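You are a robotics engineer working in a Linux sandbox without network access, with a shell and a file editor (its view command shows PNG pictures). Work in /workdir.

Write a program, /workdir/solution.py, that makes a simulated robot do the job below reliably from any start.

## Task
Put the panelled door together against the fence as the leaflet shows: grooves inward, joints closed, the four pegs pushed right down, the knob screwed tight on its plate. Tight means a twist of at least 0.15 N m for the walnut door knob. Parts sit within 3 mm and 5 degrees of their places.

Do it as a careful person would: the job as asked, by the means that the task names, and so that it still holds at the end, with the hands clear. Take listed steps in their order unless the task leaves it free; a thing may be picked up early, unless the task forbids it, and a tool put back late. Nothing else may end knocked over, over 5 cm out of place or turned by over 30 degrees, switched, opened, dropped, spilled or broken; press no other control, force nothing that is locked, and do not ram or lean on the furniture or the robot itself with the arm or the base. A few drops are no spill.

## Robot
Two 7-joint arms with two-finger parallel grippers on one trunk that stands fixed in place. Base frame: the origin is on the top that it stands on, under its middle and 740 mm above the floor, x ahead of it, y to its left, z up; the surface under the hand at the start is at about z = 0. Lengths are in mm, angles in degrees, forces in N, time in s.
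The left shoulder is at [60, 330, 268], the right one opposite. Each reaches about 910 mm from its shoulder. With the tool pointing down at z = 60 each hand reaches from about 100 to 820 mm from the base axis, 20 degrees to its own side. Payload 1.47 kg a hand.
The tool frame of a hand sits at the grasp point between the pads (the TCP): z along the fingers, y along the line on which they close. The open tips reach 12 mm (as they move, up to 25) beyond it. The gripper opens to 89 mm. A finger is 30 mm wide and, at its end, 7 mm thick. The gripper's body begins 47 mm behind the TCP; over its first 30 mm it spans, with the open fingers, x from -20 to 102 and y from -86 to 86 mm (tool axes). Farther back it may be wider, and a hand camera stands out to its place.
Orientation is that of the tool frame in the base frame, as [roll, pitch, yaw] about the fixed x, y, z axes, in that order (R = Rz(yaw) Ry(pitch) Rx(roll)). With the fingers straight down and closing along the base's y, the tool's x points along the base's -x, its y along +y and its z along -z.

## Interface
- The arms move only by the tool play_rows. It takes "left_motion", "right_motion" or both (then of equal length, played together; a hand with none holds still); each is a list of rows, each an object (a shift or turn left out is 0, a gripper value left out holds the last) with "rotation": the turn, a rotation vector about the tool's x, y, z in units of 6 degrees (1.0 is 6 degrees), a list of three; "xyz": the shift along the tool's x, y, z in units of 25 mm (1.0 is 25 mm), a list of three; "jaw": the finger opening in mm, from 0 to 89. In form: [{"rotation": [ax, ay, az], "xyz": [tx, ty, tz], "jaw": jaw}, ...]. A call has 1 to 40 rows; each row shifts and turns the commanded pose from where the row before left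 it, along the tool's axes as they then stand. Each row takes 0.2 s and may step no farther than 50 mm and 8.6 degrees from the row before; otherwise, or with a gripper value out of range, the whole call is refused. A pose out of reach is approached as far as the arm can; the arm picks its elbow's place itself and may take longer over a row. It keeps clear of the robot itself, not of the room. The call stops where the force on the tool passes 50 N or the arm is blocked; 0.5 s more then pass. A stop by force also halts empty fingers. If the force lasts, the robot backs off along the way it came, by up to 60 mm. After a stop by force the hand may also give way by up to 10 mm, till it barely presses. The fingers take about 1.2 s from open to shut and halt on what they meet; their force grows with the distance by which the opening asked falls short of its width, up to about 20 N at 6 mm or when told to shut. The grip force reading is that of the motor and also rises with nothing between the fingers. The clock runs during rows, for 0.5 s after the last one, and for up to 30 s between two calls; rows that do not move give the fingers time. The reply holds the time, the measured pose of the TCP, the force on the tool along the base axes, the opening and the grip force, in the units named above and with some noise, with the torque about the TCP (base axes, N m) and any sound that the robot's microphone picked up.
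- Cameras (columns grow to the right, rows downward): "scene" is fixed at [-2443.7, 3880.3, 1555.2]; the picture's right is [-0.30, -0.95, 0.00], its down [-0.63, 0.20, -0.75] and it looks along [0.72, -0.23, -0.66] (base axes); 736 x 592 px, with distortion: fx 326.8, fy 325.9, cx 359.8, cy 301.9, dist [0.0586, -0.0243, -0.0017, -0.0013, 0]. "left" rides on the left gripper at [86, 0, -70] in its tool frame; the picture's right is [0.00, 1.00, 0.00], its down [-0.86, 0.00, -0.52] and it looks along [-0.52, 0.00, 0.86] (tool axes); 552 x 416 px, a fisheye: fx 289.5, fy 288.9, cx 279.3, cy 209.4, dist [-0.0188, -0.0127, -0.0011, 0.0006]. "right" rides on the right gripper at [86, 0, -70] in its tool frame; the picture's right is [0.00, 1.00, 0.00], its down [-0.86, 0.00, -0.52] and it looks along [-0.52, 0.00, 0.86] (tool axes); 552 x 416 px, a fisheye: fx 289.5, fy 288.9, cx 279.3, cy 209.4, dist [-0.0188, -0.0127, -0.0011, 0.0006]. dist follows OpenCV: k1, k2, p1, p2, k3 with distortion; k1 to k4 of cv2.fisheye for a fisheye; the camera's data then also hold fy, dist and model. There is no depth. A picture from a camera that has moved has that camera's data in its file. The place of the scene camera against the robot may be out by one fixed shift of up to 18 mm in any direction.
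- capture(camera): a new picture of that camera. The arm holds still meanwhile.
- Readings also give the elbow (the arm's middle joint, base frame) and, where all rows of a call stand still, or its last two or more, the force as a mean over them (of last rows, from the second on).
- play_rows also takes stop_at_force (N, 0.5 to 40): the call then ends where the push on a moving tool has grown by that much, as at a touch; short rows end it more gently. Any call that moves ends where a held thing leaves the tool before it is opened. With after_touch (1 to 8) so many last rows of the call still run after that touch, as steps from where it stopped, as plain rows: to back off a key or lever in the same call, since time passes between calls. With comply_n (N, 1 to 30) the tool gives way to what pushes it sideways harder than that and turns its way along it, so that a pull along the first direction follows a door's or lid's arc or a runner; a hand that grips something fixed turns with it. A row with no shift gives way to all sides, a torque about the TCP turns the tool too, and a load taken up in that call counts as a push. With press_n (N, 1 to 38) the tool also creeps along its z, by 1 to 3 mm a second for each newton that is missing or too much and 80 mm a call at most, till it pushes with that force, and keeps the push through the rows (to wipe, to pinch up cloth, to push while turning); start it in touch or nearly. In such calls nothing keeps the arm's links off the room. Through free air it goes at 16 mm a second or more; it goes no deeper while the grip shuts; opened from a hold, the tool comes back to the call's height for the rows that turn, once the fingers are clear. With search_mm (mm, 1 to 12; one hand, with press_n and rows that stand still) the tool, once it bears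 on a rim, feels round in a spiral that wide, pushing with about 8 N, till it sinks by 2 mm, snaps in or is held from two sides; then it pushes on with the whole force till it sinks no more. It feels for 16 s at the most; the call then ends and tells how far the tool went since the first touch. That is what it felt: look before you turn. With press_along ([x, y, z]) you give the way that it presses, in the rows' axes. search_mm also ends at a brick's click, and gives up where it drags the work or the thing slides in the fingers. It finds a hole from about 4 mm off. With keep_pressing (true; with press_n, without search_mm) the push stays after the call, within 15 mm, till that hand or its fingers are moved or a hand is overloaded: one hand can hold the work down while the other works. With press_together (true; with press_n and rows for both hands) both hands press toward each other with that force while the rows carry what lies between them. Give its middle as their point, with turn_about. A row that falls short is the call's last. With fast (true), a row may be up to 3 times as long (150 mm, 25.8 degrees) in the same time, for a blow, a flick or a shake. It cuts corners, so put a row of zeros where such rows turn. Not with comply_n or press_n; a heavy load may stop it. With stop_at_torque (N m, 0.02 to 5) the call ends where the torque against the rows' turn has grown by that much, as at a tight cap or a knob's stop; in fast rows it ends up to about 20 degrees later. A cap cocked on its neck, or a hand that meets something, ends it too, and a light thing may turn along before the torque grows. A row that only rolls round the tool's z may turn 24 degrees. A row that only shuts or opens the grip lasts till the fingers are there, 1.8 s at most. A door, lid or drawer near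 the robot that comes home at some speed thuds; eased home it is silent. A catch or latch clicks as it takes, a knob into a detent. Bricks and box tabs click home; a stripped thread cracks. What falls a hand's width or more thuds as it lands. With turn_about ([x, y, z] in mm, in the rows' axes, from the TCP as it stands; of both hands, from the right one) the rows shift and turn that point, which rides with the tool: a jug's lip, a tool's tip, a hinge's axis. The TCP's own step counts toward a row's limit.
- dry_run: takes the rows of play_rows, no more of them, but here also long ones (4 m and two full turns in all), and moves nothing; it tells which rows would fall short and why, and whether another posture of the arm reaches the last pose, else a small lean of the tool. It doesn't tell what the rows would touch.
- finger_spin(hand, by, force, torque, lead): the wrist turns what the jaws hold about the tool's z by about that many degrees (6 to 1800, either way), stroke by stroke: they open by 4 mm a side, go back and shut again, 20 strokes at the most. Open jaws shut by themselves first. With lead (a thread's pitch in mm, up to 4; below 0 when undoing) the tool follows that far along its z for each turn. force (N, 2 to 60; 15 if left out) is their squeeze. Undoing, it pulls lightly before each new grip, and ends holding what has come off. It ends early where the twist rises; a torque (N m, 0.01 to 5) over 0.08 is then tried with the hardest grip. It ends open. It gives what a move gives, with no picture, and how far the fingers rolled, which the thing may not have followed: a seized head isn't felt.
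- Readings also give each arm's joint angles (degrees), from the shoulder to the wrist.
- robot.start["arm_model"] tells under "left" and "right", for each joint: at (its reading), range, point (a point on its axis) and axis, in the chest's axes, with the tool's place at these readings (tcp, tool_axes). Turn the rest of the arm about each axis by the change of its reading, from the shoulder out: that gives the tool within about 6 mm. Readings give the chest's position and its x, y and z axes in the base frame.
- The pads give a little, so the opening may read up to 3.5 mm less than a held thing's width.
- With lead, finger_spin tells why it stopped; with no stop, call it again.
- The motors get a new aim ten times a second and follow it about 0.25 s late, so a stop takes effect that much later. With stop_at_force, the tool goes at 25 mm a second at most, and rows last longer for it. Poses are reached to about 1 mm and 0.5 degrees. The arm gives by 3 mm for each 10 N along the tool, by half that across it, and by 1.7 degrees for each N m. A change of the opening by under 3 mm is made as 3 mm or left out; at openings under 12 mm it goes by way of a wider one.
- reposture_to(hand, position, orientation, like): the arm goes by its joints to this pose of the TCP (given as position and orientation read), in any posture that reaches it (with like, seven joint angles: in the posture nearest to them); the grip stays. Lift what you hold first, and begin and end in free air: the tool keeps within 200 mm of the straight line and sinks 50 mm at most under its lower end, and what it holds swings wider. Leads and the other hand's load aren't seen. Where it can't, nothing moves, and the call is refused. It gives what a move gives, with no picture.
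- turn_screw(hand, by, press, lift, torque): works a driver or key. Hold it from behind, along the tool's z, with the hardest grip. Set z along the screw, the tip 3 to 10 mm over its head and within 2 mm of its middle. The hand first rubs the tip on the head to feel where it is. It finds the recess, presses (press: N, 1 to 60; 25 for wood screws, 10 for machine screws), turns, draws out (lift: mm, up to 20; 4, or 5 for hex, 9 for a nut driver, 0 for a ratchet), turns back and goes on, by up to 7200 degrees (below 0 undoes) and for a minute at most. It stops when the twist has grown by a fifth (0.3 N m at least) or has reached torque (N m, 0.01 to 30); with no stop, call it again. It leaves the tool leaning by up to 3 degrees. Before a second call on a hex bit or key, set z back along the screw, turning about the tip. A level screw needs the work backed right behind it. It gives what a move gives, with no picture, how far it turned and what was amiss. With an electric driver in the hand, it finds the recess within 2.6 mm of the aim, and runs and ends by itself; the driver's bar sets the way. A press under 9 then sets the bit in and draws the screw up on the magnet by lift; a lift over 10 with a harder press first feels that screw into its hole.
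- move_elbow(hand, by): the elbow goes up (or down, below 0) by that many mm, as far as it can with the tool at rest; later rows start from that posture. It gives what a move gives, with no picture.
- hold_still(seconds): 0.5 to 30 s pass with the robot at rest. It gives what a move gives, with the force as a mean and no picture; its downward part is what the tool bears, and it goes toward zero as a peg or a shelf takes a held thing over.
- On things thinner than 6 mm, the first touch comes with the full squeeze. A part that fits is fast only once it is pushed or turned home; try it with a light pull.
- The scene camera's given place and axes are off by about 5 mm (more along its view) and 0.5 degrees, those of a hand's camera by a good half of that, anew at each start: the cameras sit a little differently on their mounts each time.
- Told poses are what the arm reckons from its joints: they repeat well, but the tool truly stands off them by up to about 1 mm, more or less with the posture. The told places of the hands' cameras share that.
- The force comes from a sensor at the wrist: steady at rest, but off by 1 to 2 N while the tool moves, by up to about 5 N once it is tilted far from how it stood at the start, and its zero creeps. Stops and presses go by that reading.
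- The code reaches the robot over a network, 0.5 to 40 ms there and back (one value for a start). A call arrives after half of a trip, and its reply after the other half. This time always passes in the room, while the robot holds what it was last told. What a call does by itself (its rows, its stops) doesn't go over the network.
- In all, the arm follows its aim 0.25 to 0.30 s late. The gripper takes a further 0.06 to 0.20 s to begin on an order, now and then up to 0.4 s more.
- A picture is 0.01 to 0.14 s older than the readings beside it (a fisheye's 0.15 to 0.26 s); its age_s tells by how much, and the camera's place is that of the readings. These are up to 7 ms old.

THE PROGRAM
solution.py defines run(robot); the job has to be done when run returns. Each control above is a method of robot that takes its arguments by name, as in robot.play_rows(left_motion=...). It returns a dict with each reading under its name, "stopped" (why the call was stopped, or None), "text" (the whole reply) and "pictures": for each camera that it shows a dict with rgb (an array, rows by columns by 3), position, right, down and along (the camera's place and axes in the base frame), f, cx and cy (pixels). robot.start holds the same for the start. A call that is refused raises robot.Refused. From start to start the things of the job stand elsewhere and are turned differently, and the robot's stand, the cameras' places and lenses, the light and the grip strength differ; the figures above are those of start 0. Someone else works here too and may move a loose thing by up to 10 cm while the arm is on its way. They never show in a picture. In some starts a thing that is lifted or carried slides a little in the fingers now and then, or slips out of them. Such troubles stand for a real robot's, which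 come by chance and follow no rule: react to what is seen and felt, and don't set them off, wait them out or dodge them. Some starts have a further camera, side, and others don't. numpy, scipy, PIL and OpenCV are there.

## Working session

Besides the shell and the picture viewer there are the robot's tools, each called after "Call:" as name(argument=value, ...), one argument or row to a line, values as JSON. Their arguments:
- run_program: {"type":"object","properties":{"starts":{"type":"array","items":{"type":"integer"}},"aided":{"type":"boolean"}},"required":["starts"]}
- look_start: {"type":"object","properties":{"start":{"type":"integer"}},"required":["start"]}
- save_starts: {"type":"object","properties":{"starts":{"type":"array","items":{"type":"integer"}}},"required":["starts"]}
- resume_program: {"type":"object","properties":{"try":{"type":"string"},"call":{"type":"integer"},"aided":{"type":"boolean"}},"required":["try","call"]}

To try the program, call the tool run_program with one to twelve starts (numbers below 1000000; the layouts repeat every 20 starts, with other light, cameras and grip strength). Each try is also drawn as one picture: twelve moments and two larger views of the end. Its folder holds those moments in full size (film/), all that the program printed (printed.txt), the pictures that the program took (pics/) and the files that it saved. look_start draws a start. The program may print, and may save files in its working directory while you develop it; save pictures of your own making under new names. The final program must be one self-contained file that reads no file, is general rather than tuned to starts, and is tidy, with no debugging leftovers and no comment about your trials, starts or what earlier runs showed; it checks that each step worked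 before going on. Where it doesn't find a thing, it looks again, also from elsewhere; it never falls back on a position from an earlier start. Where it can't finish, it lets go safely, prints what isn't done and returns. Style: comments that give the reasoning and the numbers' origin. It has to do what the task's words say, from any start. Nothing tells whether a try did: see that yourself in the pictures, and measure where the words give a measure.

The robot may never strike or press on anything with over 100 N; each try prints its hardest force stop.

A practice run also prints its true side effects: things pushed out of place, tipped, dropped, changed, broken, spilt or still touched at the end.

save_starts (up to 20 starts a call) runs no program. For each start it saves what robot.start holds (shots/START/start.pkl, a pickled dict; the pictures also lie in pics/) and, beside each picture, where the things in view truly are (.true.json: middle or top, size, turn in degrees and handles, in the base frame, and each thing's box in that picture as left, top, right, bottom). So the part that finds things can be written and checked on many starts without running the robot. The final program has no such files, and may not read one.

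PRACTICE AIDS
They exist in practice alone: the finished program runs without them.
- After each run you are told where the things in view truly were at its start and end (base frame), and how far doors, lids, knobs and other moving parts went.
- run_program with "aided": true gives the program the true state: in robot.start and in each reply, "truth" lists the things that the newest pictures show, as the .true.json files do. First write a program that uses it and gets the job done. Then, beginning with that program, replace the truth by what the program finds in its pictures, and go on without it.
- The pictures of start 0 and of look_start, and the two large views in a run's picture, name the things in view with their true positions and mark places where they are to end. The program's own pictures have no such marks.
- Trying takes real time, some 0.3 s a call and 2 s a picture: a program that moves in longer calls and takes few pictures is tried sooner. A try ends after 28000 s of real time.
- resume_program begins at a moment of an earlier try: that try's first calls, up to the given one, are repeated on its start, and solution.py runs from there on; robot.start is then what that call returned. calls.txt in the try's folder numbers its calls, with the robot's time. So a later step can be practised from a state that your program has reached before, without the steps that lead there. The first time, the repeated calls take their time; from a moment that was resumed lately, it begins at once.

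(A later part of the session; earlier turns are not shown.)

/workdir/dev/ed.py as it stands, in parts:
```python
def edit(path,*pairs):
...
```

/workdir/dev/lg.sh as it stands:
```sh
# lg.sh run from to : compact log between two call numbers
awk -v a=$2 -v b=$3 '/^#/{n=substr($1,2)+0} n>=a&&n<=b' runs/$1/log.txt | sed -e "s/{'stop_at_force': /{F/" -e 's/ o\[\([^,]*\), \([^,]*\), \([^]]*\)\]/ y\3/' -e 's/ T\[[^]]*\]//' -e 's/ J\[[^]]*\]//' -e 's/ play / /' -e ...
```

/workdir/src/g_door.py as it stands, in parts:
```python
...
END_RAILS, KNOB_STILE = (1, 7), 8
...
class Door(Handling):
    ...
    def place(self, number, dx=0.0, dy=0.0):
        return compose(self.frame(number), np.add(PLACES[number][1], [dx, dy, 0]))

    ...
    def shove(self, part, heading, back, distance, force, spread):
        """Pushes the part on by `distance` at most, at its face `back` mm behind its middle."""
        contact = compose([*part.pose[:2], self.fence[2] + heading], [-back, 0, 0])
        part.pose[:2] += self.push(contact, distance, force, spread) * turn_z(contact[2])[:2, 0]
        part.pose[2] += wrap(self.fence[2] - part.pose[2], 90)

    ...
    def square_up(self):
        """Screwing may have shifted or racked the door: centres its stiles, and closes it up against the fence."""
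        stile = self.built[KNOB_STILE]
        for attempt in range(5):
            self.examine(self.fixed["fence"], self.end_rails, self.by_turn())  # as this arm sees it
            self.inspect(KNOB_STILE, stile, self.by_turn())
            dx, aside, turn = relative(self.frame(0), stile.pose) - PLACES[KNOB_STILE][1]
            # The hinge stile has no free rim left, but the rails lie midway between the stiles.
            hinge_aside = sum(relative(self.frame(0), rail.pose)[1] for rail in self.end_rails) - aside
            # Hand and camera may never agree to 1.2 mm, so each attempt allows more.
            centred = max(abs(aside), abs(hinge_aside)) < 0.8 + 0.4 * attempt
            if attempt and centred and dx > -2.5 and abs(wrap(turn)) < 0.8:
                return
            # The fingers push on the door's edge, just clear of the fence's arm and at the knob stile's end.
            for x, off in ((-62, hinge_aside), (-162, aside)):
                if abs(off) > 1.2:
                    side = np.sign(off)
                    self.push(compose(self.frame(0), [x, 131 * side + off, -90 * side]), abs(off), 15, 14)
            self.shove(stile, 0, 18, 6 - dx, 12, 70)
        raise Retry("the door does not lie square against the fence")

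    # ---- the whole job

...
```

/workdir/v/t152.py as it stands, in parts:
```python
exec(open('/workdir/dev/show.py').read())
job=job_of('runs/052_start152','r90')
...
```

Call:
run_program(
  starts=[152,157,158,177,172,160,161,162,163,164,166,168],
)

```text
start 152: the program ran to its end; ended at 1014 s after 456 calls; force stops 0; side effects: none; picture: runs/053_start152/film.png
truly, at the start (base frame, mm): hinge stile middle [273.0, -167.0, 9.0], turned -156.0 degrees; knob stile middle [268.0, -4.0, 14.0], turned -15.0 degrees; end rail middle [641.0, 131.0, 9.0], turned -64.0 degrees; narrow rail middle [293.0, -356.0, 9.0], turned -38.0 degrees; end rail middle [349.0, 314.0, 9.0], turned -16.0 degrees; narrow rail middle [559.0, -536.0, 9.0], turned 29.0 degrees; maple panel middle [182.0, -361.0, 9.0], turned 100.0 degrees; maple panel middle [176.0, -531.0, 9.0], turned -16.0 degrees; maple panel middle [284.0, -638.0, 9.0], turned 12.0 degrees; walnut peg middle [458.0, 187.0, 23.0], turned -90.0 degrees; walnut peg middle [502.0, 187.0, 23.0], turned -90.0 degrees; walnut peg middle [458.0, 143.0, 23.0], turned -90.0 degrees; walnut peg middle [502.0, 143.0, 23.0], turned -90.0 degrees; brass knob plate middle [425.0, -610.0, 12.0], turned -90.0 degrees; walnut door knob middle [490.0, -442.0, 14.0], turned -76.0 degrees; door leaflet middle [635.0, -202.0, 133.0], turned -90.0 degrees
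truly, at the end (base frame, mm): hinge stile middle [472.0, -210.0, 9.0], turned 90.0 degrees; knob stile middle [328.0, -211.0, 14.0], turned -90.0 degrees; end rail middle [400.0, -323.0, 9.0], turned 0.0 degrees; narrow rail middle [400.0, -174.0, 9.0], turned 0.0 degrees; end rail middle [400.0, -98.0, 9.0], turned 180.0 degrees; narrow rail middle [400.0, -247.0, 9.0], turned 0.0 degrees; maple panel middle [400.0, -282.0, 9.0], turned 180.0 degrees; maple panel middle [400.0, -139.0, 9.0], turned 0.0 degrees; maple panel middle [400.0, -211.0, 9.0], turned 0.0 degrees; walnut peg middle [468.0, -323.0, 19.0], turned -74.0 degrees; walnut peg middle [332.0, -324.0, 19.0], turned -74.0 degrees; walnut peg middle [468.0, -97.0, 19.0], turned -75.0 degrees; walnut peg middle [332.0, -98.0, 19.0], turned -75.0 degrees; brass knob plate middle [326.0, -211.0, 20.0], turned -90.0 degrees; walnut door knob middle [325.0, -211.0, 36.0], turned 115.0 degrees; door leaflet middle [635.0, -202.0, 133.0], turned -90.0 degrees
The door is together.
real 1352

start 157: the program ran to its end; ended at 1205 s after 542 calls; force stops 0; side effects: none; picture: runs/053_start157/film.png
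truly, at the start (base frame, mm): hinge stile middle [234.0, -12.0, 9.0], turned 4.0 degrees; knob stile middle [406.0, 75.0, 14.0], turned 1.0 degrees; end rail middle [257.0, -214.0, 9.0], turned 35.0 degrees; narrow rail middle [218.0, -96.0, 9.0], turned 169.0 degrees; end rail middle [268.0, 268.0, 9.0], turned -28.0 degrees; narrow rail middle [372.0, -716.0, 9.0], turned 153.0 degrees; maple panel middle [253.0, -333.0, 9.0], turned 15.0 degrees; maple panel middle [212.0, -476.0, 9.0], turned -164.0 degrees; walnut peg middle [358.0, 187.0, 23.0], turned -90.0 degrees; walnut peg middle [402.0, 187.0, 23.0], turned -90.0 degrees; walnut peg middle [358.0, 143.0, 23.0], turned -90.0 degrees; walnut peg middle [402.0, 143.0, 23.0], turned -90.0 degrees; brass knob plate middle [325.0, -610.0, 12.0], turned -90.0 degrees; walnut door knob middle [322.0, -485.0, 14.0], turned 33.0 degrees; door leaflet middle [537.0, -241.0, 133.0], turned -90.0 degrees; enamel mug middle [565.0, -710.0, 40.0], turned -50.0 degrees
truly, at the end (base frame, mm): hinge stile middle [372.0, -211.0, 9.0], turned 90.0 degrees; knob stile middle [228.0, -212.0, 14.0], turned -90.0 degrees; end rail middle [300.0, -98.0, 9.0], turned -180.0 degrees; narrow rail middle [300.0, -174.0, 9.0], turned 0.0 degrees; end rail middle [300.0, -324.0, 9.0], turned 0.0 degrees; narrow rail middle [300.0, -246.0, 9.0], turned 180.0 degrees; maple panel middle [300.0, -139.0, 9.0], turned 180.0 degrees; maple panel middle [300.0, -281.0, 9.0], turned 179.0 degrees; maple panel middle [301.0, -210.0, 9.0], turned 0.0 degrees; walnut peg middle [368.0, -98.0, 19.0], turned -76.0 degrees; walnut peg middle [232.0, -324.0, 19.0], turned -105.0 degrees; walnut peg middle [368.0, -323.0, 19.0], turned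 -105.0 degrees; walnut peg middle [232.0, -98.0, 19.0], turned -105.0 degrees; brass knob plate middle [225.0, -212.0, 20.0], turned -31.0 degrees; walnut door knob middle [225.0, -212.0, 36.0], turned -159.0 degrees; door leaflet middle [537.0, -241.0, 133.0], turned -90.0 degrees
The door is together.
real 1557

start 158: the program ran to its end; ended at 1653 s after 769 calls; force stops 0; side effects: none; picture: runs/053_start158/film.png
truly, at the start (base frame, mm): hinge stile middle [137.0, -161.0, 9.0], turned -157.0 degrees; knob stile middle [183.0, 95.0, 14.0], turned 69.0 degrees; end rail middle [351.0, -10.0, 9.0], turned 78.0 degrees; narrow rail middle [366.0, -196.0, 9.0], turned -87.0 degrees; end rail middle [227.0, 299.0, 9.0], turned -179.0 degrees; narrow rail middle [475.0, -331.0, 9.0], turned 176.0 degrees; maple panel middle [246.0, -292.0, 9.0], turned -2.0 degrees; maple panel middle [255.0, -370.0, 9.0], turned 0.0 degrees; maple panel middle [258.0, -479.0, 9.0], turned -161.0 degrees; walnut peg middle [408.0, 337.0, 23.0], turned -90.0 degrees; walnut peg middle [452.0, 337.0, 23.0], turned -90.0 degrees; walnut peg middle [408.0, 293.0, 23.0], turned -90.0 degrees; walnut peg middle [452.0, 293.0, 23.0], turned -90.0 degrees; brass knob plate middle [375.0, -460.0, 12.0], turned -90.0 degrees; walnut door knob middle [418.0, -390.0, 14.0], turned 155.0 degrees; door leaflet middle [578.0, -38.0, 133.0], turned -88.0 degrees
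truly, at the end (base frame, mm): hinge stile middle [422.0, -61.0, 9.0], turned 90.0 degrees; knob stile middle [278.0, -61.0, 14.0], turned -90.0 degrees; end rail middle [350.0, 52.0, 9.0], turned 180.0 degrees; narrow rail middle [350.0, -24.0, 9.0], turned 180.0 degrees; end rail middle [350.0, -173.0, 9.0], turned 0.0 degrees; narrow rail middle [350.0, -95.0, 9.0], turned 180.0 degrees; maple panel middle [350.0, 12.0, 9.0], turned 0.0 degrees; maple panel middle [350.0, -59.0, 9.0], turned 0.0 degrees; maple panel middle [350.0, -130.0, 9.0], turned 180.0 degrees; walnut peg middle [418.0, 53.0, 19.0], turned -105.0 degrees; walnut peg middle [282.0, -174.0, 19.0], turned -105.0 degrees; walnut peg middle [418.0, -173.0, 19.0], turned -165.0 degrees; walnut peg middle [282.0, 53.0, 19.0], turned -75.0 degrees; brass knob plate middle [276.0, -60.0, 20.0], turned -60.0 degrees; walnut door knob middle [275.0, -61.0, 36.0], turned -25.0 degrees; door leaflet middle [578.0, -38.0, 133.0], turned -88.0 degrees
Looking again: the door does not lie square against the fence.
  at call 510 step 15
Looking again: the door does not lie square against the fence.
  at call 597 step 15
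Looking again: the door does not lie square against the fence.
  at call 686 step 15
The door is together.
real 2103

start 177: the program ran to its end; ended at 1341 s after 612 calls; force stops 0; side effects: none; picture: runs/053_start177/film.png
truly, at the start (base frame, mm): hinge stile middle [234.0, -12.0, 9.0], turned 4.0 degrees; knob stile middle [406.0, 75.0, 14.0], turned 1.0 degrees; end rail middle [257.0, -214.0, 9.0], turned 35.0 degrees; narrow rail middle [218.0, -96.0, 9.0], turned 169.0 degrees; end rail middle [268.0, 268.0, 9.0], turned -28.0 degrees; narrow rail middle [372.0, -716.0, 9.0], turned 153.0 degrees; maple panel middle [253.0, -333.0, 9.0], turned 15.0 degrees; maple panel middle [212.0, -476.0, 9.0], turned -164.0 degrees; maple panel middle [97.0, -648.0, 9.0], turned 32.0 degrees; walnut peg middle [358.0, 187.0, 23.0], turned -90.0 degrees; walnut peg middle [402.0, 187.0, 23.0], turned -90.0 degrees; walnut peg middle [358.0, 143.0, 23.0], turned -90.0 degrees; walnut peg middle [402.0, 143.0, 23.0], turned -90.0 degrees; brass knob plate middle [325.0, -610.0, 12.0], turned -90.0 degrees; walnut door knob middle [322.0, -485.0, 14.0], turned 33.0 degrees; door leaflet middle [537.0, -241.0, 133.0], turned -90.0 degrees
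truly, at the end (base frame, mm): hinge stile middle [372.0, -211.0, 9.0], turned 90.0 degrees; knob stile middle [228.0, -211.0, 14.0], turned -90.0 degrees; end rail middle [300.0, -98.0, 9.0], turned 180.0 degrees; narrow rail middle [300.0, -174.0, 9.0], turned 0.0 degrees; end rail middle [300.0, -324.0, 9.0], turned 0.0 degrees; narrow rail middle [300.0, -245.0, 9.0], turned 0.0 degrees; maple panel middle [300.0, -139.0, 9.0], turned 180.0 degrees; maple panel middle [300.0, -281.0, 9.0], turned 179.0 degrees; maple panel middle [300.0, -210.0, 9.0], turned 0.0 degrees; walnut peg middle [368.0, -97.0, 19.0], turned -75.0 degrees; walnut peg middle [232.0, -324.0, 19.0], turned -105.0 degrees; walnut peg middle [368.0, -323.0, 19.0], turned -75.0 degrees; walnut peg middle [232.0, -98.0, 19.0], turned -105.0 degrees; brass knob plate middle [226.0, -212.0, 20.0], turned -90.0 degrees; walnut door knob middle [225.0, -211.0, 36.0], turned -160.0 degrees; door leaflet middle [537.0, -241.0, 133.0], turned -90.0 degrees
Looking again: the hinge stile is not where it was.
  at call 82 step 0
The door is together.
real 1675

start 172: the program ran to its end; ended at 1024 s after 459 calls; force stops 0; side effects: none; picture: runs/053_start172/film.png
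truly, at the start (base frame, mm): hinge stile middle [273.0, -167.0, 9.0], turned -156.0 degrees; knob stile middle [268.0, -4.0, 14.0], turned -15.0 degrees; end rail middle [641.0, 131.0, 9.0], turned -64.0 degrees; narrow rail middle [293.0, -356.0, 9.0], turned -38.0 degrees; end rail middle [349.0, 314.0, 9.0], turned -16.0 degrees; narrow rail middle [559.0, -536.0, 9.0], turned 29.0 degrees; maple panel middle [182.0, -361.0, 9.0], turned 100.0 degrees; maple panel middle [176.0, -531.0, 9.0], turned -16.0 degrees; maple panel middle [284.0, -638.0, 9.0], turned 12.0 degrees; walnut peg middle [458.0, 187.0, 23.0], turned -90.0 degrees; walnut peg middle [502.0, 187.0, 23.0], turned -90.0 degrees; walnut peg middle [458.0, 143.0, 23.0], turned -90.0 degrees; walnut peg middle [502.0, 143.0, 23.0], turned -90.0 degrees; brass knob plate middle [425.0, -610.0, 12.0], turned -90.0 degrees; walnut door knob middle [490.0, -442.0, 14.0], turned -76.0 degrees; door leaflet middle [635.0, -202.0, 133.0], turned -90.0 degrees
truly, at the end (base frame, mm): hinge stile middle [472.0, -210.0, 9.0], turned 90.0 degrees; knob stile middle [328.0, -210.0, 14.0], turned -90.0 degrees; end rail middle [400.0, -97.0, 9.0], turned 180.0 degrees; narrow rail middle [400.0, -174.0, 9.0], turned 0.0 degrees; end rail middle [400.0, -323.0, 9.0], turned 0.0 degrees; narrow rail middle [400.0, -245.0, 9.0], turned 0.0 degrees; maple panel middle [400.0, -280.0, 9.0], turned -180.0 degrees; maple panel middle [400.0, -138.0, 9.0], turned 0.0 degrees; maple panel middle [400.0, -209.0, 9.0], turned 0.0 degrees; walnut peg middle [469.0, -323.0, 19.0], turned -74.0 degrees; walnut peg middle [332.0, -323.0, 19.0], turned -74.0 degrees; walnut peg middle [468.0, -98.0, 19.0], turned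 -105.0 degrees; walnut peg middle [332.0, -97.0, 19.0], turned -75.0 degrees; brass knob plate middle [325.0, -210.0, 20.0], turned -90.0 degrees; walnut door knob middle [325.0, -210.0, 36.0], turned 120.0 degrees; narrow plane iron middle [350.0, 550.0, 17.0], turned -90.0 degrees
The door is together.
real 1372

start 160: the program ran to its end; ended at 1072 s after 493 calls; force stops 0; side effects: none; picture: runs/053_start160/film.png
truly, at the start (base frame, mm): hinge stile middle [349.0, 282.0, 9.0], turned -10.0 degrees; knob stile middle [137.0, 156.0, 14.0], turned -160.0 degrees; end rail middle [183.0, 472.0, 9.0], turned -140.0 degrees; narrow rail middle [490.0, -368.0, 9.0], turned 108.0 degrees; end rail middle [575.0, 480.0, 9.0], turned 53.0 degrees; narrow rail middle [376.0, 63.0, 9.0], turned 4.0 degrees; maple panel middle [184.0, -112.0, 9.0], turned 27.0 degrees; maple panel middle [192.0, -272.0, 9.0], turned -144.0 degrees; maple panel middle [341.0, -458.0, 9.0], turned -18.0 degrees; walnut peg middle [408.0, 437.0, 23.0], turned -90.0 degrees; walnut peg middle [452.0, 437.0, 23.0], turned -90.0 degrees; walnut peg middle [408.0, 393.0, 23.0], turned -90.0 degrees; walnut peg middle [452.0, 393.0, 23.0], turned -90.0 degrees; brass knob plate middle [375.0, -360.0, 12.0], turned -90.0 degrees; walnut door knob middle [288.0, -202.0, 14.0], turned -89.0 degrees; door leaflet middle [583.0, 0.0, 133.0], turned -90.0 degrees
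truly, at the end (base frame, mm): hinge stile middle [422.0, 40.0, 9.0], turned 90.0 degrees; knob stile middle [278.0, 40.0, 14.0], turned -90.0 degrees; end rail middle [350.0, -73.0, 9.0], turned 0.0 degrees; narrow rail middle [350.0, 4.0, 9.0], turned 1.0 degrees; end rail middle [350.0, 153.0, 9.0], turned -180.0 degrees; narrow rail middle [350.0, 75.0, 9.0], turned 1.0 degrees; maple panel middle [350.0, 110.0, 9.0], turned 1.0 degrees; maple panel middle [350.0, 39.0, 9.0], turned -179.0 degrees; maple panel middle [350.0, -32.0, 9.0], turned 0.0 degrees; walnut peg middle [418.0, 153.0, 19.0], turned -101.0 degrees; walnut peg middle [283.0, -74.0, 19.0], turned -105.0 degrees; walnut peg middle [418.0, -73.0, 19.0], turned -165.0 degrees; walnut peg middle [282.0, 152.0, 19.0], turned -105.0 degrees; brass knob plate middle [275.0, 40.0, 20.0], turned -77.0 degrees; walnut door knob middle [275.0, 40.0, 36.0], turned 87.0 degrees; door leaflet middle [583.0, 0.0, 133.0], turned -90.0 degrees
Looking again: the panel has slipped out.
  at call 134 step 2
The door is together.
real 1412

start 161: the program ran to its end; ended at 1008 s after 452 calls; force stops 0; side effects: none; picture: runs/053_start161/film.png
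truly, at the start (base frame, mm): hinge stile middle [318.0, 101.0, 9.0], turned 2.0 degrees; knob stile middle [363.0, -27.0, 14.0], turned 144.0 degrees; end rail middle [175.0, 242.0, 9.0], turned -89.0 degrees; narrow rail middle [406.0, -203.0, 9.0], turned -145.0 degrees; end rail middle [609.0, 397.0, 9.0], turned -61.0 degrees; narrow rail middle [380.0, -342.0, 9.0], turned 84.0 degrees; maple panel middle [118.0, -185.0, 9.0], turned -120.0 degrees; maple panel middle [206.0, -345.0, 9.0], turned 19.0 degrees; maple panel middle [333.0, -566.0, 9.0], turned -105.0 degrees; walnut peg middle [458.0, 287.0, 23.0], turned -90.0 degrees; walnut peg middle [502.0, 287.0, 23.0], turned -90.0 degrees; walnut peg middle [458.0, 243.0, 23.0], turned -90.0 degrees; walnut peg middle [502.0, 243.0, 23.0], turned -90.0 degrees; brass knob plate middle [425.0, -510.0, 12.0], turned -90.0 degrees; walnut door knob middle [329.0, -462.0, 14.0], turned -48.0 degrees; door leaflet middle [644.0, -106.0, 133.0], turned -89.0 degrees
truly, at the end (base frame, mm): hinge stile middle [472.0, -110.0, 9.0], turned 90.0 degrees; knob stile middle [328.0, -110.0, 14.0], turned -90.0 degrees; end rail middle [400.0, 3.0, 9.0], turned 180.0 degrees; narrow rail middle [400.0, -145.0, 9.0], turned -180.0 degrees; end rail middle [400.0, -223.0, 9.0], turned 0.0 degrees; narrow rail middle [400.0, -74.0, 9.0], turned 0.0 degrees; maple panel middle [400.0, -109.0, 9.0], turned 0.0 degrees; maple panel middle [400.0, -38.0, 9.0], turned 0.0 degrees; maple panel middle [400.0, -181.0, 9.0], turned 0.0 degrees; walnut peg middle [468.0, 3.0, 19.0], turned -105.0 degrees; walnut peg middle [332.0, 3.0, 19.0], turned -105.0 degrees; walnut peg middle [468.0, -223.0, 19.0], turned -135.0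 degrees; walnut peg middle [332.0, -223.0, 19.0], turned -75.0 degrees; brass knob plate middle [326.0, -110.0, 20.0], turned -93.0 degrees; walnut door knob middle [325.0, -110.0, 36.0], turned 105.0 degrees; door leaflet middle [644.0, -106.0, 133.0], turned -89.0 degrees
The door is together.
real 1402

start 162: the program ran to its end; ended at 1014 s after 457 calls; force stops 0; side effects: none; picture: runs/053_start162/film.png
truly, at the start (base frame, mm): hinge stile middle [338.0, 83.0, 9.0], turned 2.0 degrees; knob stile middle [427.0, 165.0, 14.0], turned 6.0 degrees; end rail middle [304.0, 4.0, 9.0], turned 8.0 degrees; narrow rail middle [270.0, -127.0, 9.0], turned 40.0 degrees; end rail middle [347.0, 308.0, 9.0], turned 103.0 degrees; narrow rail middle [377.0, -276.0, 9.0], turned -135.0 degrees; maple panel middle [195.0, -253.0, 9.0], turned 87.0 degrees; maple panel middle [330.0, -380.0, 9.0], turned -8.0 degrees; maple panel middle [355.0, -617.0, 9.0], turned -177.0 degrees; walnut peg middle [458.0, 287.0, 23.0], turned -90.0 degrees; walnut peg middle [502.0, 287.0, 23.0], turned -90.0 degrees; walnut peg middle [458.0, 243.0, 23.0], turned -90.0 degrees; walnut peg middle [502.0, 243.0, 23.0], turned -90.0 degrees; brass knob plate middle [425.0, -510.0, 12.0], turned -90.0 degrees; walnut door knob middle [476.0, -374.0, 14.0], turned -137.0 degrees; door leaflet middle [627.0, -152.0, 133.0], turned -89.0 degrees
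truly, at the end (base frame, mm): hinge stile middle [472.0, -110.0, 9.0], turned 90.0 degrees; knob stile middle [328.0, -111.0, 14.0], turned -90.0 degrees; end rail middle [400.0, 2.0, 9.0], turned 180.0 degrees; narrow rail middle [400.0, -145.0, 9.0], turned 0.0 degrees; end rail middle [400.0, -223.0, 9.0], turned 0.0 degrees; narrow rail middle [400.0, -74.0, 9.0], turned -180.0 degrees; maple panel middle [400.0, -109.0, 9.0], turned -180.0 degrees; maple panel middle [400.0, -38.0, 9.0], turned 0.0 degrees; maple panel middle [400.0, -181.0, 9.0], turned -180.0 degrees; walnut peg middle [468.0, 3.0, 19.0], turned -105.0 degrees; walnut peg middle [332.0, 2.0, 19.0], turned -75.0 degrees; walnut peg middle [468.0, -223.0, 19.0], turned -105.0 degrees; walnut peg middle [332.0, -224.0, 19.0], turned -75.0 degrees; brass knob plate middle [325.0, -110.0, 20.0], turned -90.0 degrees; walnut door knob middle [325.0, -111.0, 36.0], turned 46.0 degrees
The door is together.
real 1383

start 163: the program ran to its end; ended at 982 s after 436 calls; force stops 0; side effects: none; picture: runs/053_start163/film.png
truly, at the start (base frame, mm): hinge stile middle [273.0, 269.0, 9.0], turned 177.0 degrees; knob stile middle [413.0, 72.0, 14.0], turned -1.0 degrees; end rail middle [409.0, -9.0, 9.0], turned -175.0 degrees; narrow rail middle [363.0, -134.0, 9.0], turned -101.0 degrees; end rail middle [263.0, -190.0, 9.0], turned 55.0 degrees; narrow rail middle [340.0, -344.0, 9.0], turned 132.0 degrees; maple panel middle [260.0, -445.0, 9.0], turned -4.0 degrees; maple panel middle [293.0, -556.0, 9.0], turned -126.0 degrees; maple panel middle [368.0, -735.0, 9.0], turned 108.0 degrees; walnut peg middle [458.0, 187.0, 23.0], turned -90.0 degrees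; walnut peg middle [502.0, 187.0, 23.0], turned -90.0 degrees; walnut peg middle [458.0, 143.0, 23.0], turned -90.0 degrees; walnut peg middle [502.0, 143.0, 23.0], turned -90.0 degrees; brass knob plate middle [425.0, -610.0, 12.0], turned -90.0 degrees; walnut door knob middle [424.0, -478.0, 14.0], turned -161.0 degrees; door leaflet middle [619.0, -336.0, 133.0], turned -91.0 degrees
truly, at the end (base frame, mm): hinge stile middle [472.0, -210.0, 9.0], turned 90.0 degrees; knob stile middle [328.0, -210.0, 14.0], turned -90.0 degrees; end rail middle [400.0, -323.0, 9.0], turned 0.0 degrees; narrow rail middle [400.0, -245.0, 9.0], turned -180.0 degrees; end rail middle [400.0, -97.0, 9.0], turned 180.0 degrees; narrow rail middle [400.0, -174.0, 9.0], turned -180.0 degrees; maple panel middle [400.0, -138.0, 9.0], turned 0.0 degrees; maple panel middle [400.0, -209.0, 9.0], turned -180.0 degrees; maple panel middle [400.0, -282.0, 9.0], turned 180.0 degrees; walnut peg middle [468.0, -324.0, 19.0], turned -89.0 degrees; walnut peg middle [332.0, -323.0, 19.0], turned -76.0 degrees; walnut peg middle [468.0, -98.0, 19.0], turned -105.0 degrees; walnut peg middle [332.0, -97.0, 19.0], turned -75.0 degrees; brass knob plate middle [326.0, -211.0, 20.0], turned -90.0 degrees; walnut door knob middle [325.0, -210.0, 36.0], turned -1.0 degrees; door leaflet middle [619.0, -336.0, 133.0], turned -91.0 degrees
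The door is together.
real 1334

start 164: the program ran to its end; ended at 1019 s after 466 calls; force stops 0; side effects: none; picture: runs/053_start164/film.png
truly, at the start (base frame, mm): hinge stile middle [302.0, -23.0, 9.0], turned 1.0 degrees; knob stile middle [470.0, 70.0, 14.0], turned 2.0 degrees; end rail middle [261.0, 165.0, 9.0], turned 53.0 degrees; narrow rail middle [399.0, -137.0, 9.0], turned -45.0 degrees; end rail middle [661.0, 208.0, 9.0], turned -125.0 degrees; narrow rail middle [622.0, -520.0, 9.0], turned 101.0 degrees; maple panel middle [262.0, -340.0, 9.0], turned 83.0 degrees; maple panel middle [208.0, -493.0, 9.0], turned 16.0 degrees; maple panel middle [342.0, -688.0, 9.0], turned 70.0 degrees; walnut peg middle [458.0, 187.0, 23.0], turned -90.0 degrees; walnut peg middle [502.0, 187.0, 23.0], turned -90.0 degrees; walnut peg middle [458.0, 143.0, 23.0], turned -90.0 degrees; walnut peg middle [502.0, 143.0, 23.0], turned -90.0 degrees; brass knob plate middle [425.0, -610.0, 12.0], turned -90.0 degrees; walnut door knob middle [370.0, -344.0, 14.0], turned 165.0 degrees; door leaflet middle [641.0, -221.0, 133.0], turned -91.0 degrees
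truly, at the end (base frame, mm): hinge stile middle [472.0, -210.0, 9.0], turned 90.0 degrees; knob stile middle [328.0, -210.0, 14.0], turned -90.0 degrees; end rail middle [400.0, -98.0, 9.0], turned -180.0 degrees; narrow rail middle [400.0, -246.0, 9.0], turned -180.0 degrees; end rail middle [400.0, -323.0, 9.0], turned 0.0 degrees; narrow rail middle [400.0, -174.0, 9.0], turned -179.0 degrees; maple panel middle [400.0, -139.0, 9.0], turned -179.0 degrees; maple panel middle [400.0, -210.0, 9.0], turned 1.0 degrees; maple panel middle [400.0, -282.0, 9.0], turned 0.0 degrees; walnut peg middle [468.0, -324.0, 19.0], turned -45.0 degrees; walnut peg middle [332.0, -324.0, 19.0], turned -75.0 degrees; walnut peg middle [468.0, -98.0, 19.0], turned -105.0 degrees; walnut peg middle [332.0, -97.0, 19.0], turned -75.0 degrees; brass knob plate middle [326.0, -211.0, 20.0], turned -91.0 degrees; walnut door knob middle [325.0, -210.0, 36.0], turned -30.0 degrees; door leaflet middle [641.0, -221.0, 133.0], turned -91.0 degrees
The door is together.
real 1290

start 166: the program ran to its end; ended at 1112 s after 531 calls; force stops 0; side effects: none; picture: runs/053_start166/film.png
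truly, at the start (base frame, mm): hinge stile middle [213.0, -86.0, 9.0], turned -5.0 degrees; knob stile middle [385.0, 124.0, 14.0], turned -1.0 degrees; end rail middle [278.0, 201.0, 9.0], turned 6.0 degrees; narrow rail middle [317.0, -177.0, 9.0], turned -20.0 degrees; end rail middle [392.0, 358.0, 9.0], turned 51.0 degrees; narrow rail middle [426.0, -299.0, 9.0], turned 78.0 degrees; maple panel middle [187.0, -293.0, 9.0], turned 0.0 degrees; maple panel middle [405.0, -469.0, 9.0], turned 2.0 degrees; maple panel middle [331.0, -673.0, 9.0], turned -74.0 degrees; walnut peg middle [458.0, 237.0, 23.0], turned -90.0 degrees; walnut peg middle [502.0, 237.0, 23.0], turned -90.0 degrees; walnut peg middle [458.0, 193.0, 23.0], turned -90.0 degrees; walnut peg middle [502.0, 193.0, 23.0], turned -90.0 degrees; brass knob plate middle [425.0, -560.0, 12.0], turned -90.0 degrees; walnut door knob middle [265.0, -361.0, 14.0], turned 167.0 degrees; door leaflet middle [628.0, -138.0, 133.0], turned -93.0 degrees
truly, at the end (base frame, mm): hinge stile middle [472.0, -160.0, 9.0], turned 90.0 degrees; knob stile middle [328.0, -160.0, 14.0], turned -90.0 degrees; end rail middle [400.0, -47.0, 9.0], turned 180.0 degrees; narrow rail middle [400.0, -195.0, 9.0], turned -180.0 degrees; end rail middle [400.0, -273.0, 9.0], turned 0.0 degrees; narrow rail middle [400.0, -124.0, 9.0], turned 0.0 degrees; maple panel middle [400.0, -88.0, 9.0], turned 0.0 degrees; maple panel middle [400.0, -160.0, 9.0], turned 0.0 degrees; maple panel middle [400.0, -231.0, 9.0], turned 0.0 degrees; walnut peg middle [468.0, -47.0, 19.0], turned -105.0 degrees; walnut peg middle [332.0, -274.0, 19.0], turned -105.0 degrees; walnut peg middle [468.0, -273.0, 19.0], turned -105.0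 degrees; walnut peg middle [332.0, -48.0, 19.0], turned -75.0 degrees; brass knob plate middle [325.0, -160.0, 20.0], turned -90.0 degrees; walnut door knob middle [325.0, -160.0, 36.0], turned 12.0 degrees
Looking again: the plate is not where it was.
  at call 445 step 13
The door is together.
real 1403

start 168: the program ran to its end; ended at 999 s after 451 calls; force stops 0; side effects: none; picture: runs/053_start168/film.png
truly, at the start (base frame, mm): hinge stile middle [350.0, -79.0, 9.0], turned 141.0 degrees; knob stile middle [296.0, 125.0, 14.0], turned 26.0 degrees; end rail middle [615.0, 378.0, 9.0], turned -129.0 degrees; narrow rail middle [308.0, -282.0, 9.0], turned 22.0 degrees; end rail middle [358.0, 395.0, 9.0], turned -52.0 degrees; narrow rail middle [548.0, -550.0, 9.0], turned -83.0 degrees; maple panel middle [158.0, -176.0, 9.0], turned 73.0 degrees; maple panel middle [223.0, -401.0, 9.0], turned 31.0 degrees; maple panel middle [297.0, -629.0, 9.0], turned 48.0 degrees; walnut peg middle [458.0, 287.0, 23.0], turned -90.0 degrees; walnut peg middle [502.0, 287.0, 23.0], turned -90.0 degrees; walnut peg middle [458.0, 243.0, 23.0], turned -90.0 degrees; walnut peg middle [502.0, 243.0, 23.0], turned -90.0 degrees; brass knob plate middle [425.0, -510.0, 12.0], turned -90.0 degrees; walnut door knob middle [323.0, -348.0, 14.0], turned 81.0 degrees; door leaflet middle [632.0, -136.0, 133.0], turned -95.0 degrees
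truly, at the end (base frame, mm): hinge stile middle [472.0, -111.0, 9.0], turned 90.0 degrees; knob stile middle [328.0, -111.0, 14.0], turned -90.0 degrees; end rail middle [400.0, 2.0, 9.0], turned -180.0 degrees; narrow rail middle [400.0, -74.0, 9.0], turned 0.0 degrees; end rail middle [400.0, -224.0, 9.0], turned 0.0 degrees; narrow rail middle [400.0, -145.0, 9.0], turned 0.0 degrees; maple panel middle [400.0, -38.0, 9.0], turned -180.0 degrees; maple panel middle [400.0, -181.0, 9.0], turned 0.0 degrees; maple panel middle [400.0, -109.0, 9.0], turned 0.0 degrees; walnut peg middle [468.0, 2.0, 19.0], turned -135.0 degrees; walnut peg middle [332.0, 2.0, 19.0], turned -75.0 degrees; walnut peg middle [468.0, -223.0, 19.0], turned -105.0 degrees; walnut peg middle [333.0, -224.0, 19.0], turned -104.0 degrees; brass knob plate middle [326.0, -111.0, 20.0], turned -90.0 degrees; walnut door knob middle [325.0, -111.0, 36.0], turned -103.0 degrees; door leaflet middle [632.0, -136.0, 133.0], turned -95.0 degrees
Looking again: the end rail has slipped out.
  at call 76 step 1
The door is together.
real 1288
```

```bash
cd /workdir; cp solution.py v/dev_053.py; awk '/^> square_up/{f=1} f' runs/053_start158/log.txt | grep -E 'SQ|> push|RETRY|stop_at_force.: 1[25]' | sed -e "s/{'stop_at_force': /{F/" -e 's/ o\[[^]]*\]//' -e 's/ T\[.*//' -e 's/  */ /g' | cut -c1-160 | head -48; for f in runs/053_*/log.txt; do echo -n "$(echo $f | cut -d/ -f2 | cut -d_ -f2): "; for n in 0 1 7 8; do echo -n "$(grep -c "^> glide $n " $f)/$(grep -c "^> enter $n " $f) "; done; echo -n " sq $(awk '/^> square_up/{f=1} f&&/SQ/{n++} END{print n/2}' $f) "; grep "off 6" $f | tail -n +2 | tr -s ' ' | tr '\n' ' '; echo; done
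```

```text
 SQ right fence [440.78 -59.21 0.04] [ 1.25 -1.26 -0.26] [ 0.71 2.01 -1.25] [ 0.22 2.25 -1.35] [-0.84 -1.11 0.14]
 SQ right fence [440.78 -59.21 0.04] [ 1.25 -1.26 -0.26] [-4.14 2.15 -1.35] [-4.14 1.76 -1.23] [-4.79 3.59 0.27]
> push [278.68 75.26 -89.96] 4.193238881851339 15 14
#452 play l {F15.0} t1016.1 p[279.0, 86.2, 28.1] F[-1.4, 1.8, 0.1]
> push [255.99 -55.76 0.04] 10.788656223250513 12 70
#456 play l {F12.0} t1027.1 p[245.5, -55.9, 21.9] F[-2.8, 0.7, 0.4]
 SQ left fence [441.07 -59.78 -0.06] [ 0.96 -0.72 -0.16] [-1.14 0.47 -0.3 ] [-4.23 2.15 -1.12] [-0.58 3.86 0.11]
 SQ left fence [441.07 -59.78 -0.06] [ 0.96 -0.72 -0.16] [-0.96 0.1 -0.25] [-4.23 2.15 -1.12] [ 0.03 -0.06 -0.06]
> push [379.22 73.6 -90.06] 2.9093192511069974 15 14
#464 play l {F15.0} t1042.8 p[379.5, 85.6, 28.3] F[-1.7, 2.1, -0.1]
> push [261.1 -59.63 -0.06] 5.971472431187152 12 70
#468 play l {F12.0} t1054.7 p[245.7, -59.3, 21.6] F[-2.4, 0.5, 0.0]
 SQ left fence [441.05 -60.78 -0.1 ] [ 0.98 0.26 -0.12] [ -1.14 -0.16 -360. ] [-4.13 3.08 -1.08] [-0.35 0.83 0.04]
 SQ left fence [441.05 -60.78 -0.1 ] [ 0.98 0.26 -0.12] [-1.06 0.52 -0.25] [-4.13 3.08 -1.08] [ 0.07 0.9 -0.03]
> push [379.29 73.03 -90.1 ] 3.2972099998117343 15 14
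#476 play l {F15.0} t1069.3 p[379.0, 85.3, 28.0] F[-1.1, 2.6, 0.0]
> push [279.29 71.42 -90.1 ] 1.5008507621115328 15 14
#480 play l {F15.0} t1077.6 p[279.5, 85.3, 28.6] F[-1.4, 1.9, 0.1]
> push [261.12 -59.55 -0.1 ] 5.9340761516423015 12 70
#484 play l {F12.0} t1088.0 p[245.5, -60.5, 21.6] F[-12.0, 1.5, 2.9]
 SQ left fence [441.01 -59.99 -0.1 ] [ 1.02 -0.52 -0.12] [-1.22 -0.08 -0.3 ] [-4.1 2.3 -1.09] [-0.51 0.13 -0. ]
 SQ left fence [441.01 -59.99 -0.1 ] [ 1.02 -0.52 -0.12] [-0.72 -0.31 -0.28] [-4.1 2.3 -1.09] [ 0.29 -0.49 0.02]
> push [379.25 73.6 -90.1 ] 3.080958375870943 15 14
#492 play l {F15.0} t1102.5 p[379.0, 85.4, 27.9] F[-1.5, 1.2, -0.4]
> push [261.3 -60.17 -0.1 ] 5.709946255173378 12 70
#496 play l {F12.0} t1114.1 p[245.7, -60.3, 21.8] F[-11.4, 0.9, 2.2]
 SQ left fence [441.3 -59.67 -0.08] [ 0.73 -0.83 -0.15] [-0.96 -0.41 -0.29] [-4.43 2.02 -1.11] [-0.6 -0.74 -0.02]
 SQ left fence [441.3 -59.67 -0.08] [ 0.73 -0.83 -0.15] [-0.96 -0.82 -0.28] [-4.43 2.02 -1.11] [ 0. -0.8 -0.06]
> push [379.48 73.41 -90.08] 2.5961884736506904 15 14
#504 play l {F15.0} t1128.5 p[379.4, 86.2, 28.2] F[-1.6, 1.0, -0.4]
> push [261.3 -60.22 -0.08] 5.9981818267379765 12 70
#509 play l {F12.0} t1141.3 p[245.7, -60.3, 21.6] F[-2.2, 0.7, -0.1]
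RETRY the door does not lie square against the fence build>square_up
 SQ left fence [441.55 -60.09 -0.12] [ 0.48 -0.43 -0.1 ] [-1.3 -0.19 -0.22] [-4.6 2.37 -1.07] [-0.85 -0.5 0.04]
 SQ left fence [441.55 -60.09 -0.12] [ 0.48 -0.43 -0.1 ] [-1.25 -0.23 -0.2 ] [-4.6 2.37 -1.07] [-0.24 -0.16 0.02]
> push [379.83 73.34 -90.12] 2.892736632499455 15 14
#544 play l {F15.0} t1198.4 p[379.8, 85.1, 27.8] F[-1.4, 2.3, 0.0]
> push [261.31 -59.87 -0.12] 6.239651516922208 12 70
#548 play l {F12.0} t1210.3 p[245.6, -60.0, 21.8] F[-2.5, 0.6, 0.0]
 SQ left fence [441.14 -59.65 -0.09] [ 0.89 -0.86 -0.13] [-0.79 -0.42 -0.29] [-4.23 1.97 -1.09] [-0.54 -0.52 -0.02]
 SQ left fence [441.14 -59.65 -0.09] [ 0.89 -0.86 -0.13] [-0.79 -0.79 -0.26] [-4.23 1.97 -1.09] [ 0.24 -0.7 -0.03]
> push [379.36 73.33 -90.09] 2.4854348728016253 15 14
#556 play l {F15.0} t1224.4 p[379.4, 86.0, 28.0] F[-1.8, 0.6, -0.5]
> push [261.38 -60.06 -0.09] 5.762708145317305 12 70
#560 play l {F12.0} t1236.1 p[245.5, -60.8, 21.2] F[-2.7, 0.4, -0.1]
 SQ left fence [441.3 -59.89 -0.13] [ 0.74 -0.63 -0.09] [-1.02 -0.47 -0.23] [-4.32 2.15 -1.05] [-0.79 -0.57 0.04]
 SQ left fence [441.3 -59.89 -0.13] [ 0.74 -0.63 -0.09] [-1.02 -1.1 -0.18] [-4.32 2.15 -1.05] [-0.16 -1.07 -0.03]
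> push [379.6 73.37 -90.13] 2.7157729496300314 15 14
start152: 6/1 4/2 3/1 2/1  sq 2  off 6 [ 0.38 0.45 -0.14] 
start157: 2/1 2/1 3/1 2/1  sq 2  off 6 [ 0.28 -0.3 0.02] 
start158: 4/1 3/2 3/1 2/1  sq 20  off 6 [0.83 0.82 0.07] 
start160: 2/1 2/1 3/1 4/1  sq 2  off 6 [ 0.17 -0.18 -0.21] 
start161: 4/1 2/1 3/1 2/1  sq 2  off 6 [-0.91 0.52 -0.07] 
start162: 2/1 2/1 4/2 2/1  sq 2  off 6 [-0.44 -0.01 -0.02] 
start163: 2/1 2/1 3/1 2/1  sq 2  off 6 [ 0.02 -0.09 -0.24] 
start164: 4/1 2/1 3/1 15/2  sq 2  off 6 [0.93 0.3 0.09] 
start166: 2/1 3/2 3/1 2/1  sq 3  off 6 [ 0.11 -1.19 0.03] 
start168: 2/1 2/1 3/1 2/1  sq 2  off 6 [-0.26 0.73 -0.19] 
start172: 2/1 2/1 3/1 2/1  sq 2  off 6 [ 0.64 -0.37 0.17] 
start177: 2/1 2/1 5/1 6/1  sq 2  off 6 [-0.07 -0.61 -0.14] 
```

```bash
cd /workdir && for r in 053_start164 053_start177; do echo $r; awk '/^> enter 8/{f=1} /^=== state 9/{f=0} f' runs/$r/log.txt | grep -E 'stop_at_force.: (4.5|10)|off|^> glide' | sed -e "s/{'stop_at_force': /{F/" -e 's/ o\[\([^,]*\), \([^,]*\), \([^]]*\)\]/ r\1 y\3/' -e 's/ w[0-9].*e\[[^]]*\]//' -e 's/, /,/g' -e 's/^> glide.*\.\. \(.*\) [0-9.]*$/   to \1/' -e 's/ play / /' -e 's/ t[0-9.]* / /' | cut -c1-110 | paste - - | cut -c1-135| head -17; done; python3 - <<'E'
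import sys; sys.path.insert(0,'/workdir/dev'); from ed import edit
edit('g_door.py','''            self.shove(stile, 0, 18, 6 - dx, 12, 70)
        raise''','''            self.shove(stile, 0, 18, 6 - dx, 12, 70)
            for number in END_RAILS:  # they have come along, even if the next picture does not show it
                self.built[number].pose = self.place(number)
        raise''')
E
```

```text
053_start164
   to -34 0.0	#320 r {F10.0} p[294.0,-210.0,28.5] r180.0 y90.1 F[-1.6,-0.4,4.3] T[0.02,0.04,0.01]  
   to -18.0 0.0	#321 r {F4.5} p[295.9,-210.4,28.7] r180.0 y90.1 F[-0.3,-0.2,-0.1] T[0.06,-0.04,-0.03] stopped in row 3 (right 
   to -34 0.0	#322 r {F10.0} p[296.0,-210.4,28.7] r180.0 y89.9 F[-0.6,-0.7,5.4] T[0.29,0.07,0.19]  
   to -18.0 0.0	#325 r {F4.5} p[297.9,-210.1,28.6] r-179.9 y89.9 F[-0.1,-1.0,2.6] T[0.27,0.01,0.03] stopped in row 3 (right ha
   to -34 0.0	#326 r {F10.0} p[297.6,-210.1,28.6] r179.8 y90.0 F[2.4,0.6,8.5] T[-0.16,0.05,-0.06]  
   to -18.0 0.0	#329 r {F4.5} p[296.9,-210.3,28.9] r179.9 y90.0 F[-0.7,-0.1,0.6] T[-0.15,0.0,-0.05] stopped in row 2 (right ha
   to -34 0.0	#330 r {F10.0} p[296.2,-209.8,28.6] r179.7 y90.0 F[0.1,-0.7,5.4] T[0.21,0.04,0.15]  
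   to -18.0 0.0	#333 r {F4.5} p[296.5,-210.2,28.6] r180.0 y90.0 F[-1.3,-1.1,3.7] T[0.25,0.05,0.08] stopped in row 2 (right han
   to -34 1.0	#334 r {F10.0} p[296.2,-209.9,28.6] r179.8 y90.0 F[1.0,-2.3,7.5] T[0.15,0.07,0.12]  
   to -18.0 1.0	#337 r {F4.5} p[295.8,-210.1,28.6] r180.0 y90.0 F[-0.3,0.0,0.0] T[0.0,-0.04,-0.02] stopped in row 2 (right han
   to -34 0.0	#338 r {F10.0} p[295.5,-210.5,28.7] r180.0 y90.1 F[0.5,1.3,2.6] T[-0.28,0.0,0.01]  
   to -18.0 0.0	#341 r {F4.5} p[297.1,-211.0,28.6] r-179.9 y90.0 F[-0.4,-1.6,3.6] T[0.03,0.05,0.03] stopped in row 3 (right ha
   to -46 0	#342 r {F10.0} p[289.3,-210.4,28.6] r180.0 y90.0 F[-2.2,0.0,4.1] T[-0.07,0.07,-0.08] stopped in row 7 (right h
  off 8 [-39.28  -0.45   0.01]	   to -34 0.0
#350 r {F10.0} p[294.3,-210.4,27.3] r179.9 y89.9 F[-1.0,-0.4,0.8] T[0.27,-0.02,0.05]  	   to -18.0 0.0
#351 r {F4.5} p[310.1,-210.5,27.0] r179.9 y89.9 F[-0.8,0.3,-0.1] T[0.01,-0.09,0.0]  	  off 8 [ 0.16 -0.25 -0.04]
053_start177
   to -34 0.0	#427 l {F10.0} p[194.9,-210.3,27.7] r179.9 y-90.2 F[-1.2,-0.8,2.2] T[0.05,-0.12,-0.01]  
   to -18.0 0.0	#428 l {F4.5} p[197.0,-210.4,27.8] r-180.0 y-90.1 F[-0.3,0.1,0.5] T[-0.14,-0.14,0.06] stopped in row 3 (left h
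   to -34 1.0	#429 l {F10.0} p[194.5,-209.0,27.5] r-180.0 y-90.2 F[-0.9,-0.2,1.7] T[-0.41,-0.13,-0.02]  
   to -18.0 1.0	#432 l {F4.5} p[208.8,-208.7,26.5] r180.0 y-89.8 F[-4.3,0.1,0.5] T[-0.2,-0.11,0.31]  
   to -34 0.0	#433 l {F10.0} p[194.5,-209.7,26.6] r-179.8 y-90.2 F[-0.4,0.0,0.2] T[-0.11,-0.04,-0.01]  
   to -18.0 0.0	#436 l {F4.5} p[210.5,-209.6,26.3] r-179.9 y-90.2 F[-2.9,-0.7,0.1] T[-0.13,-0.1,-0.01]  
  off 8 [-0.22 -0.17 -0.02]	
```

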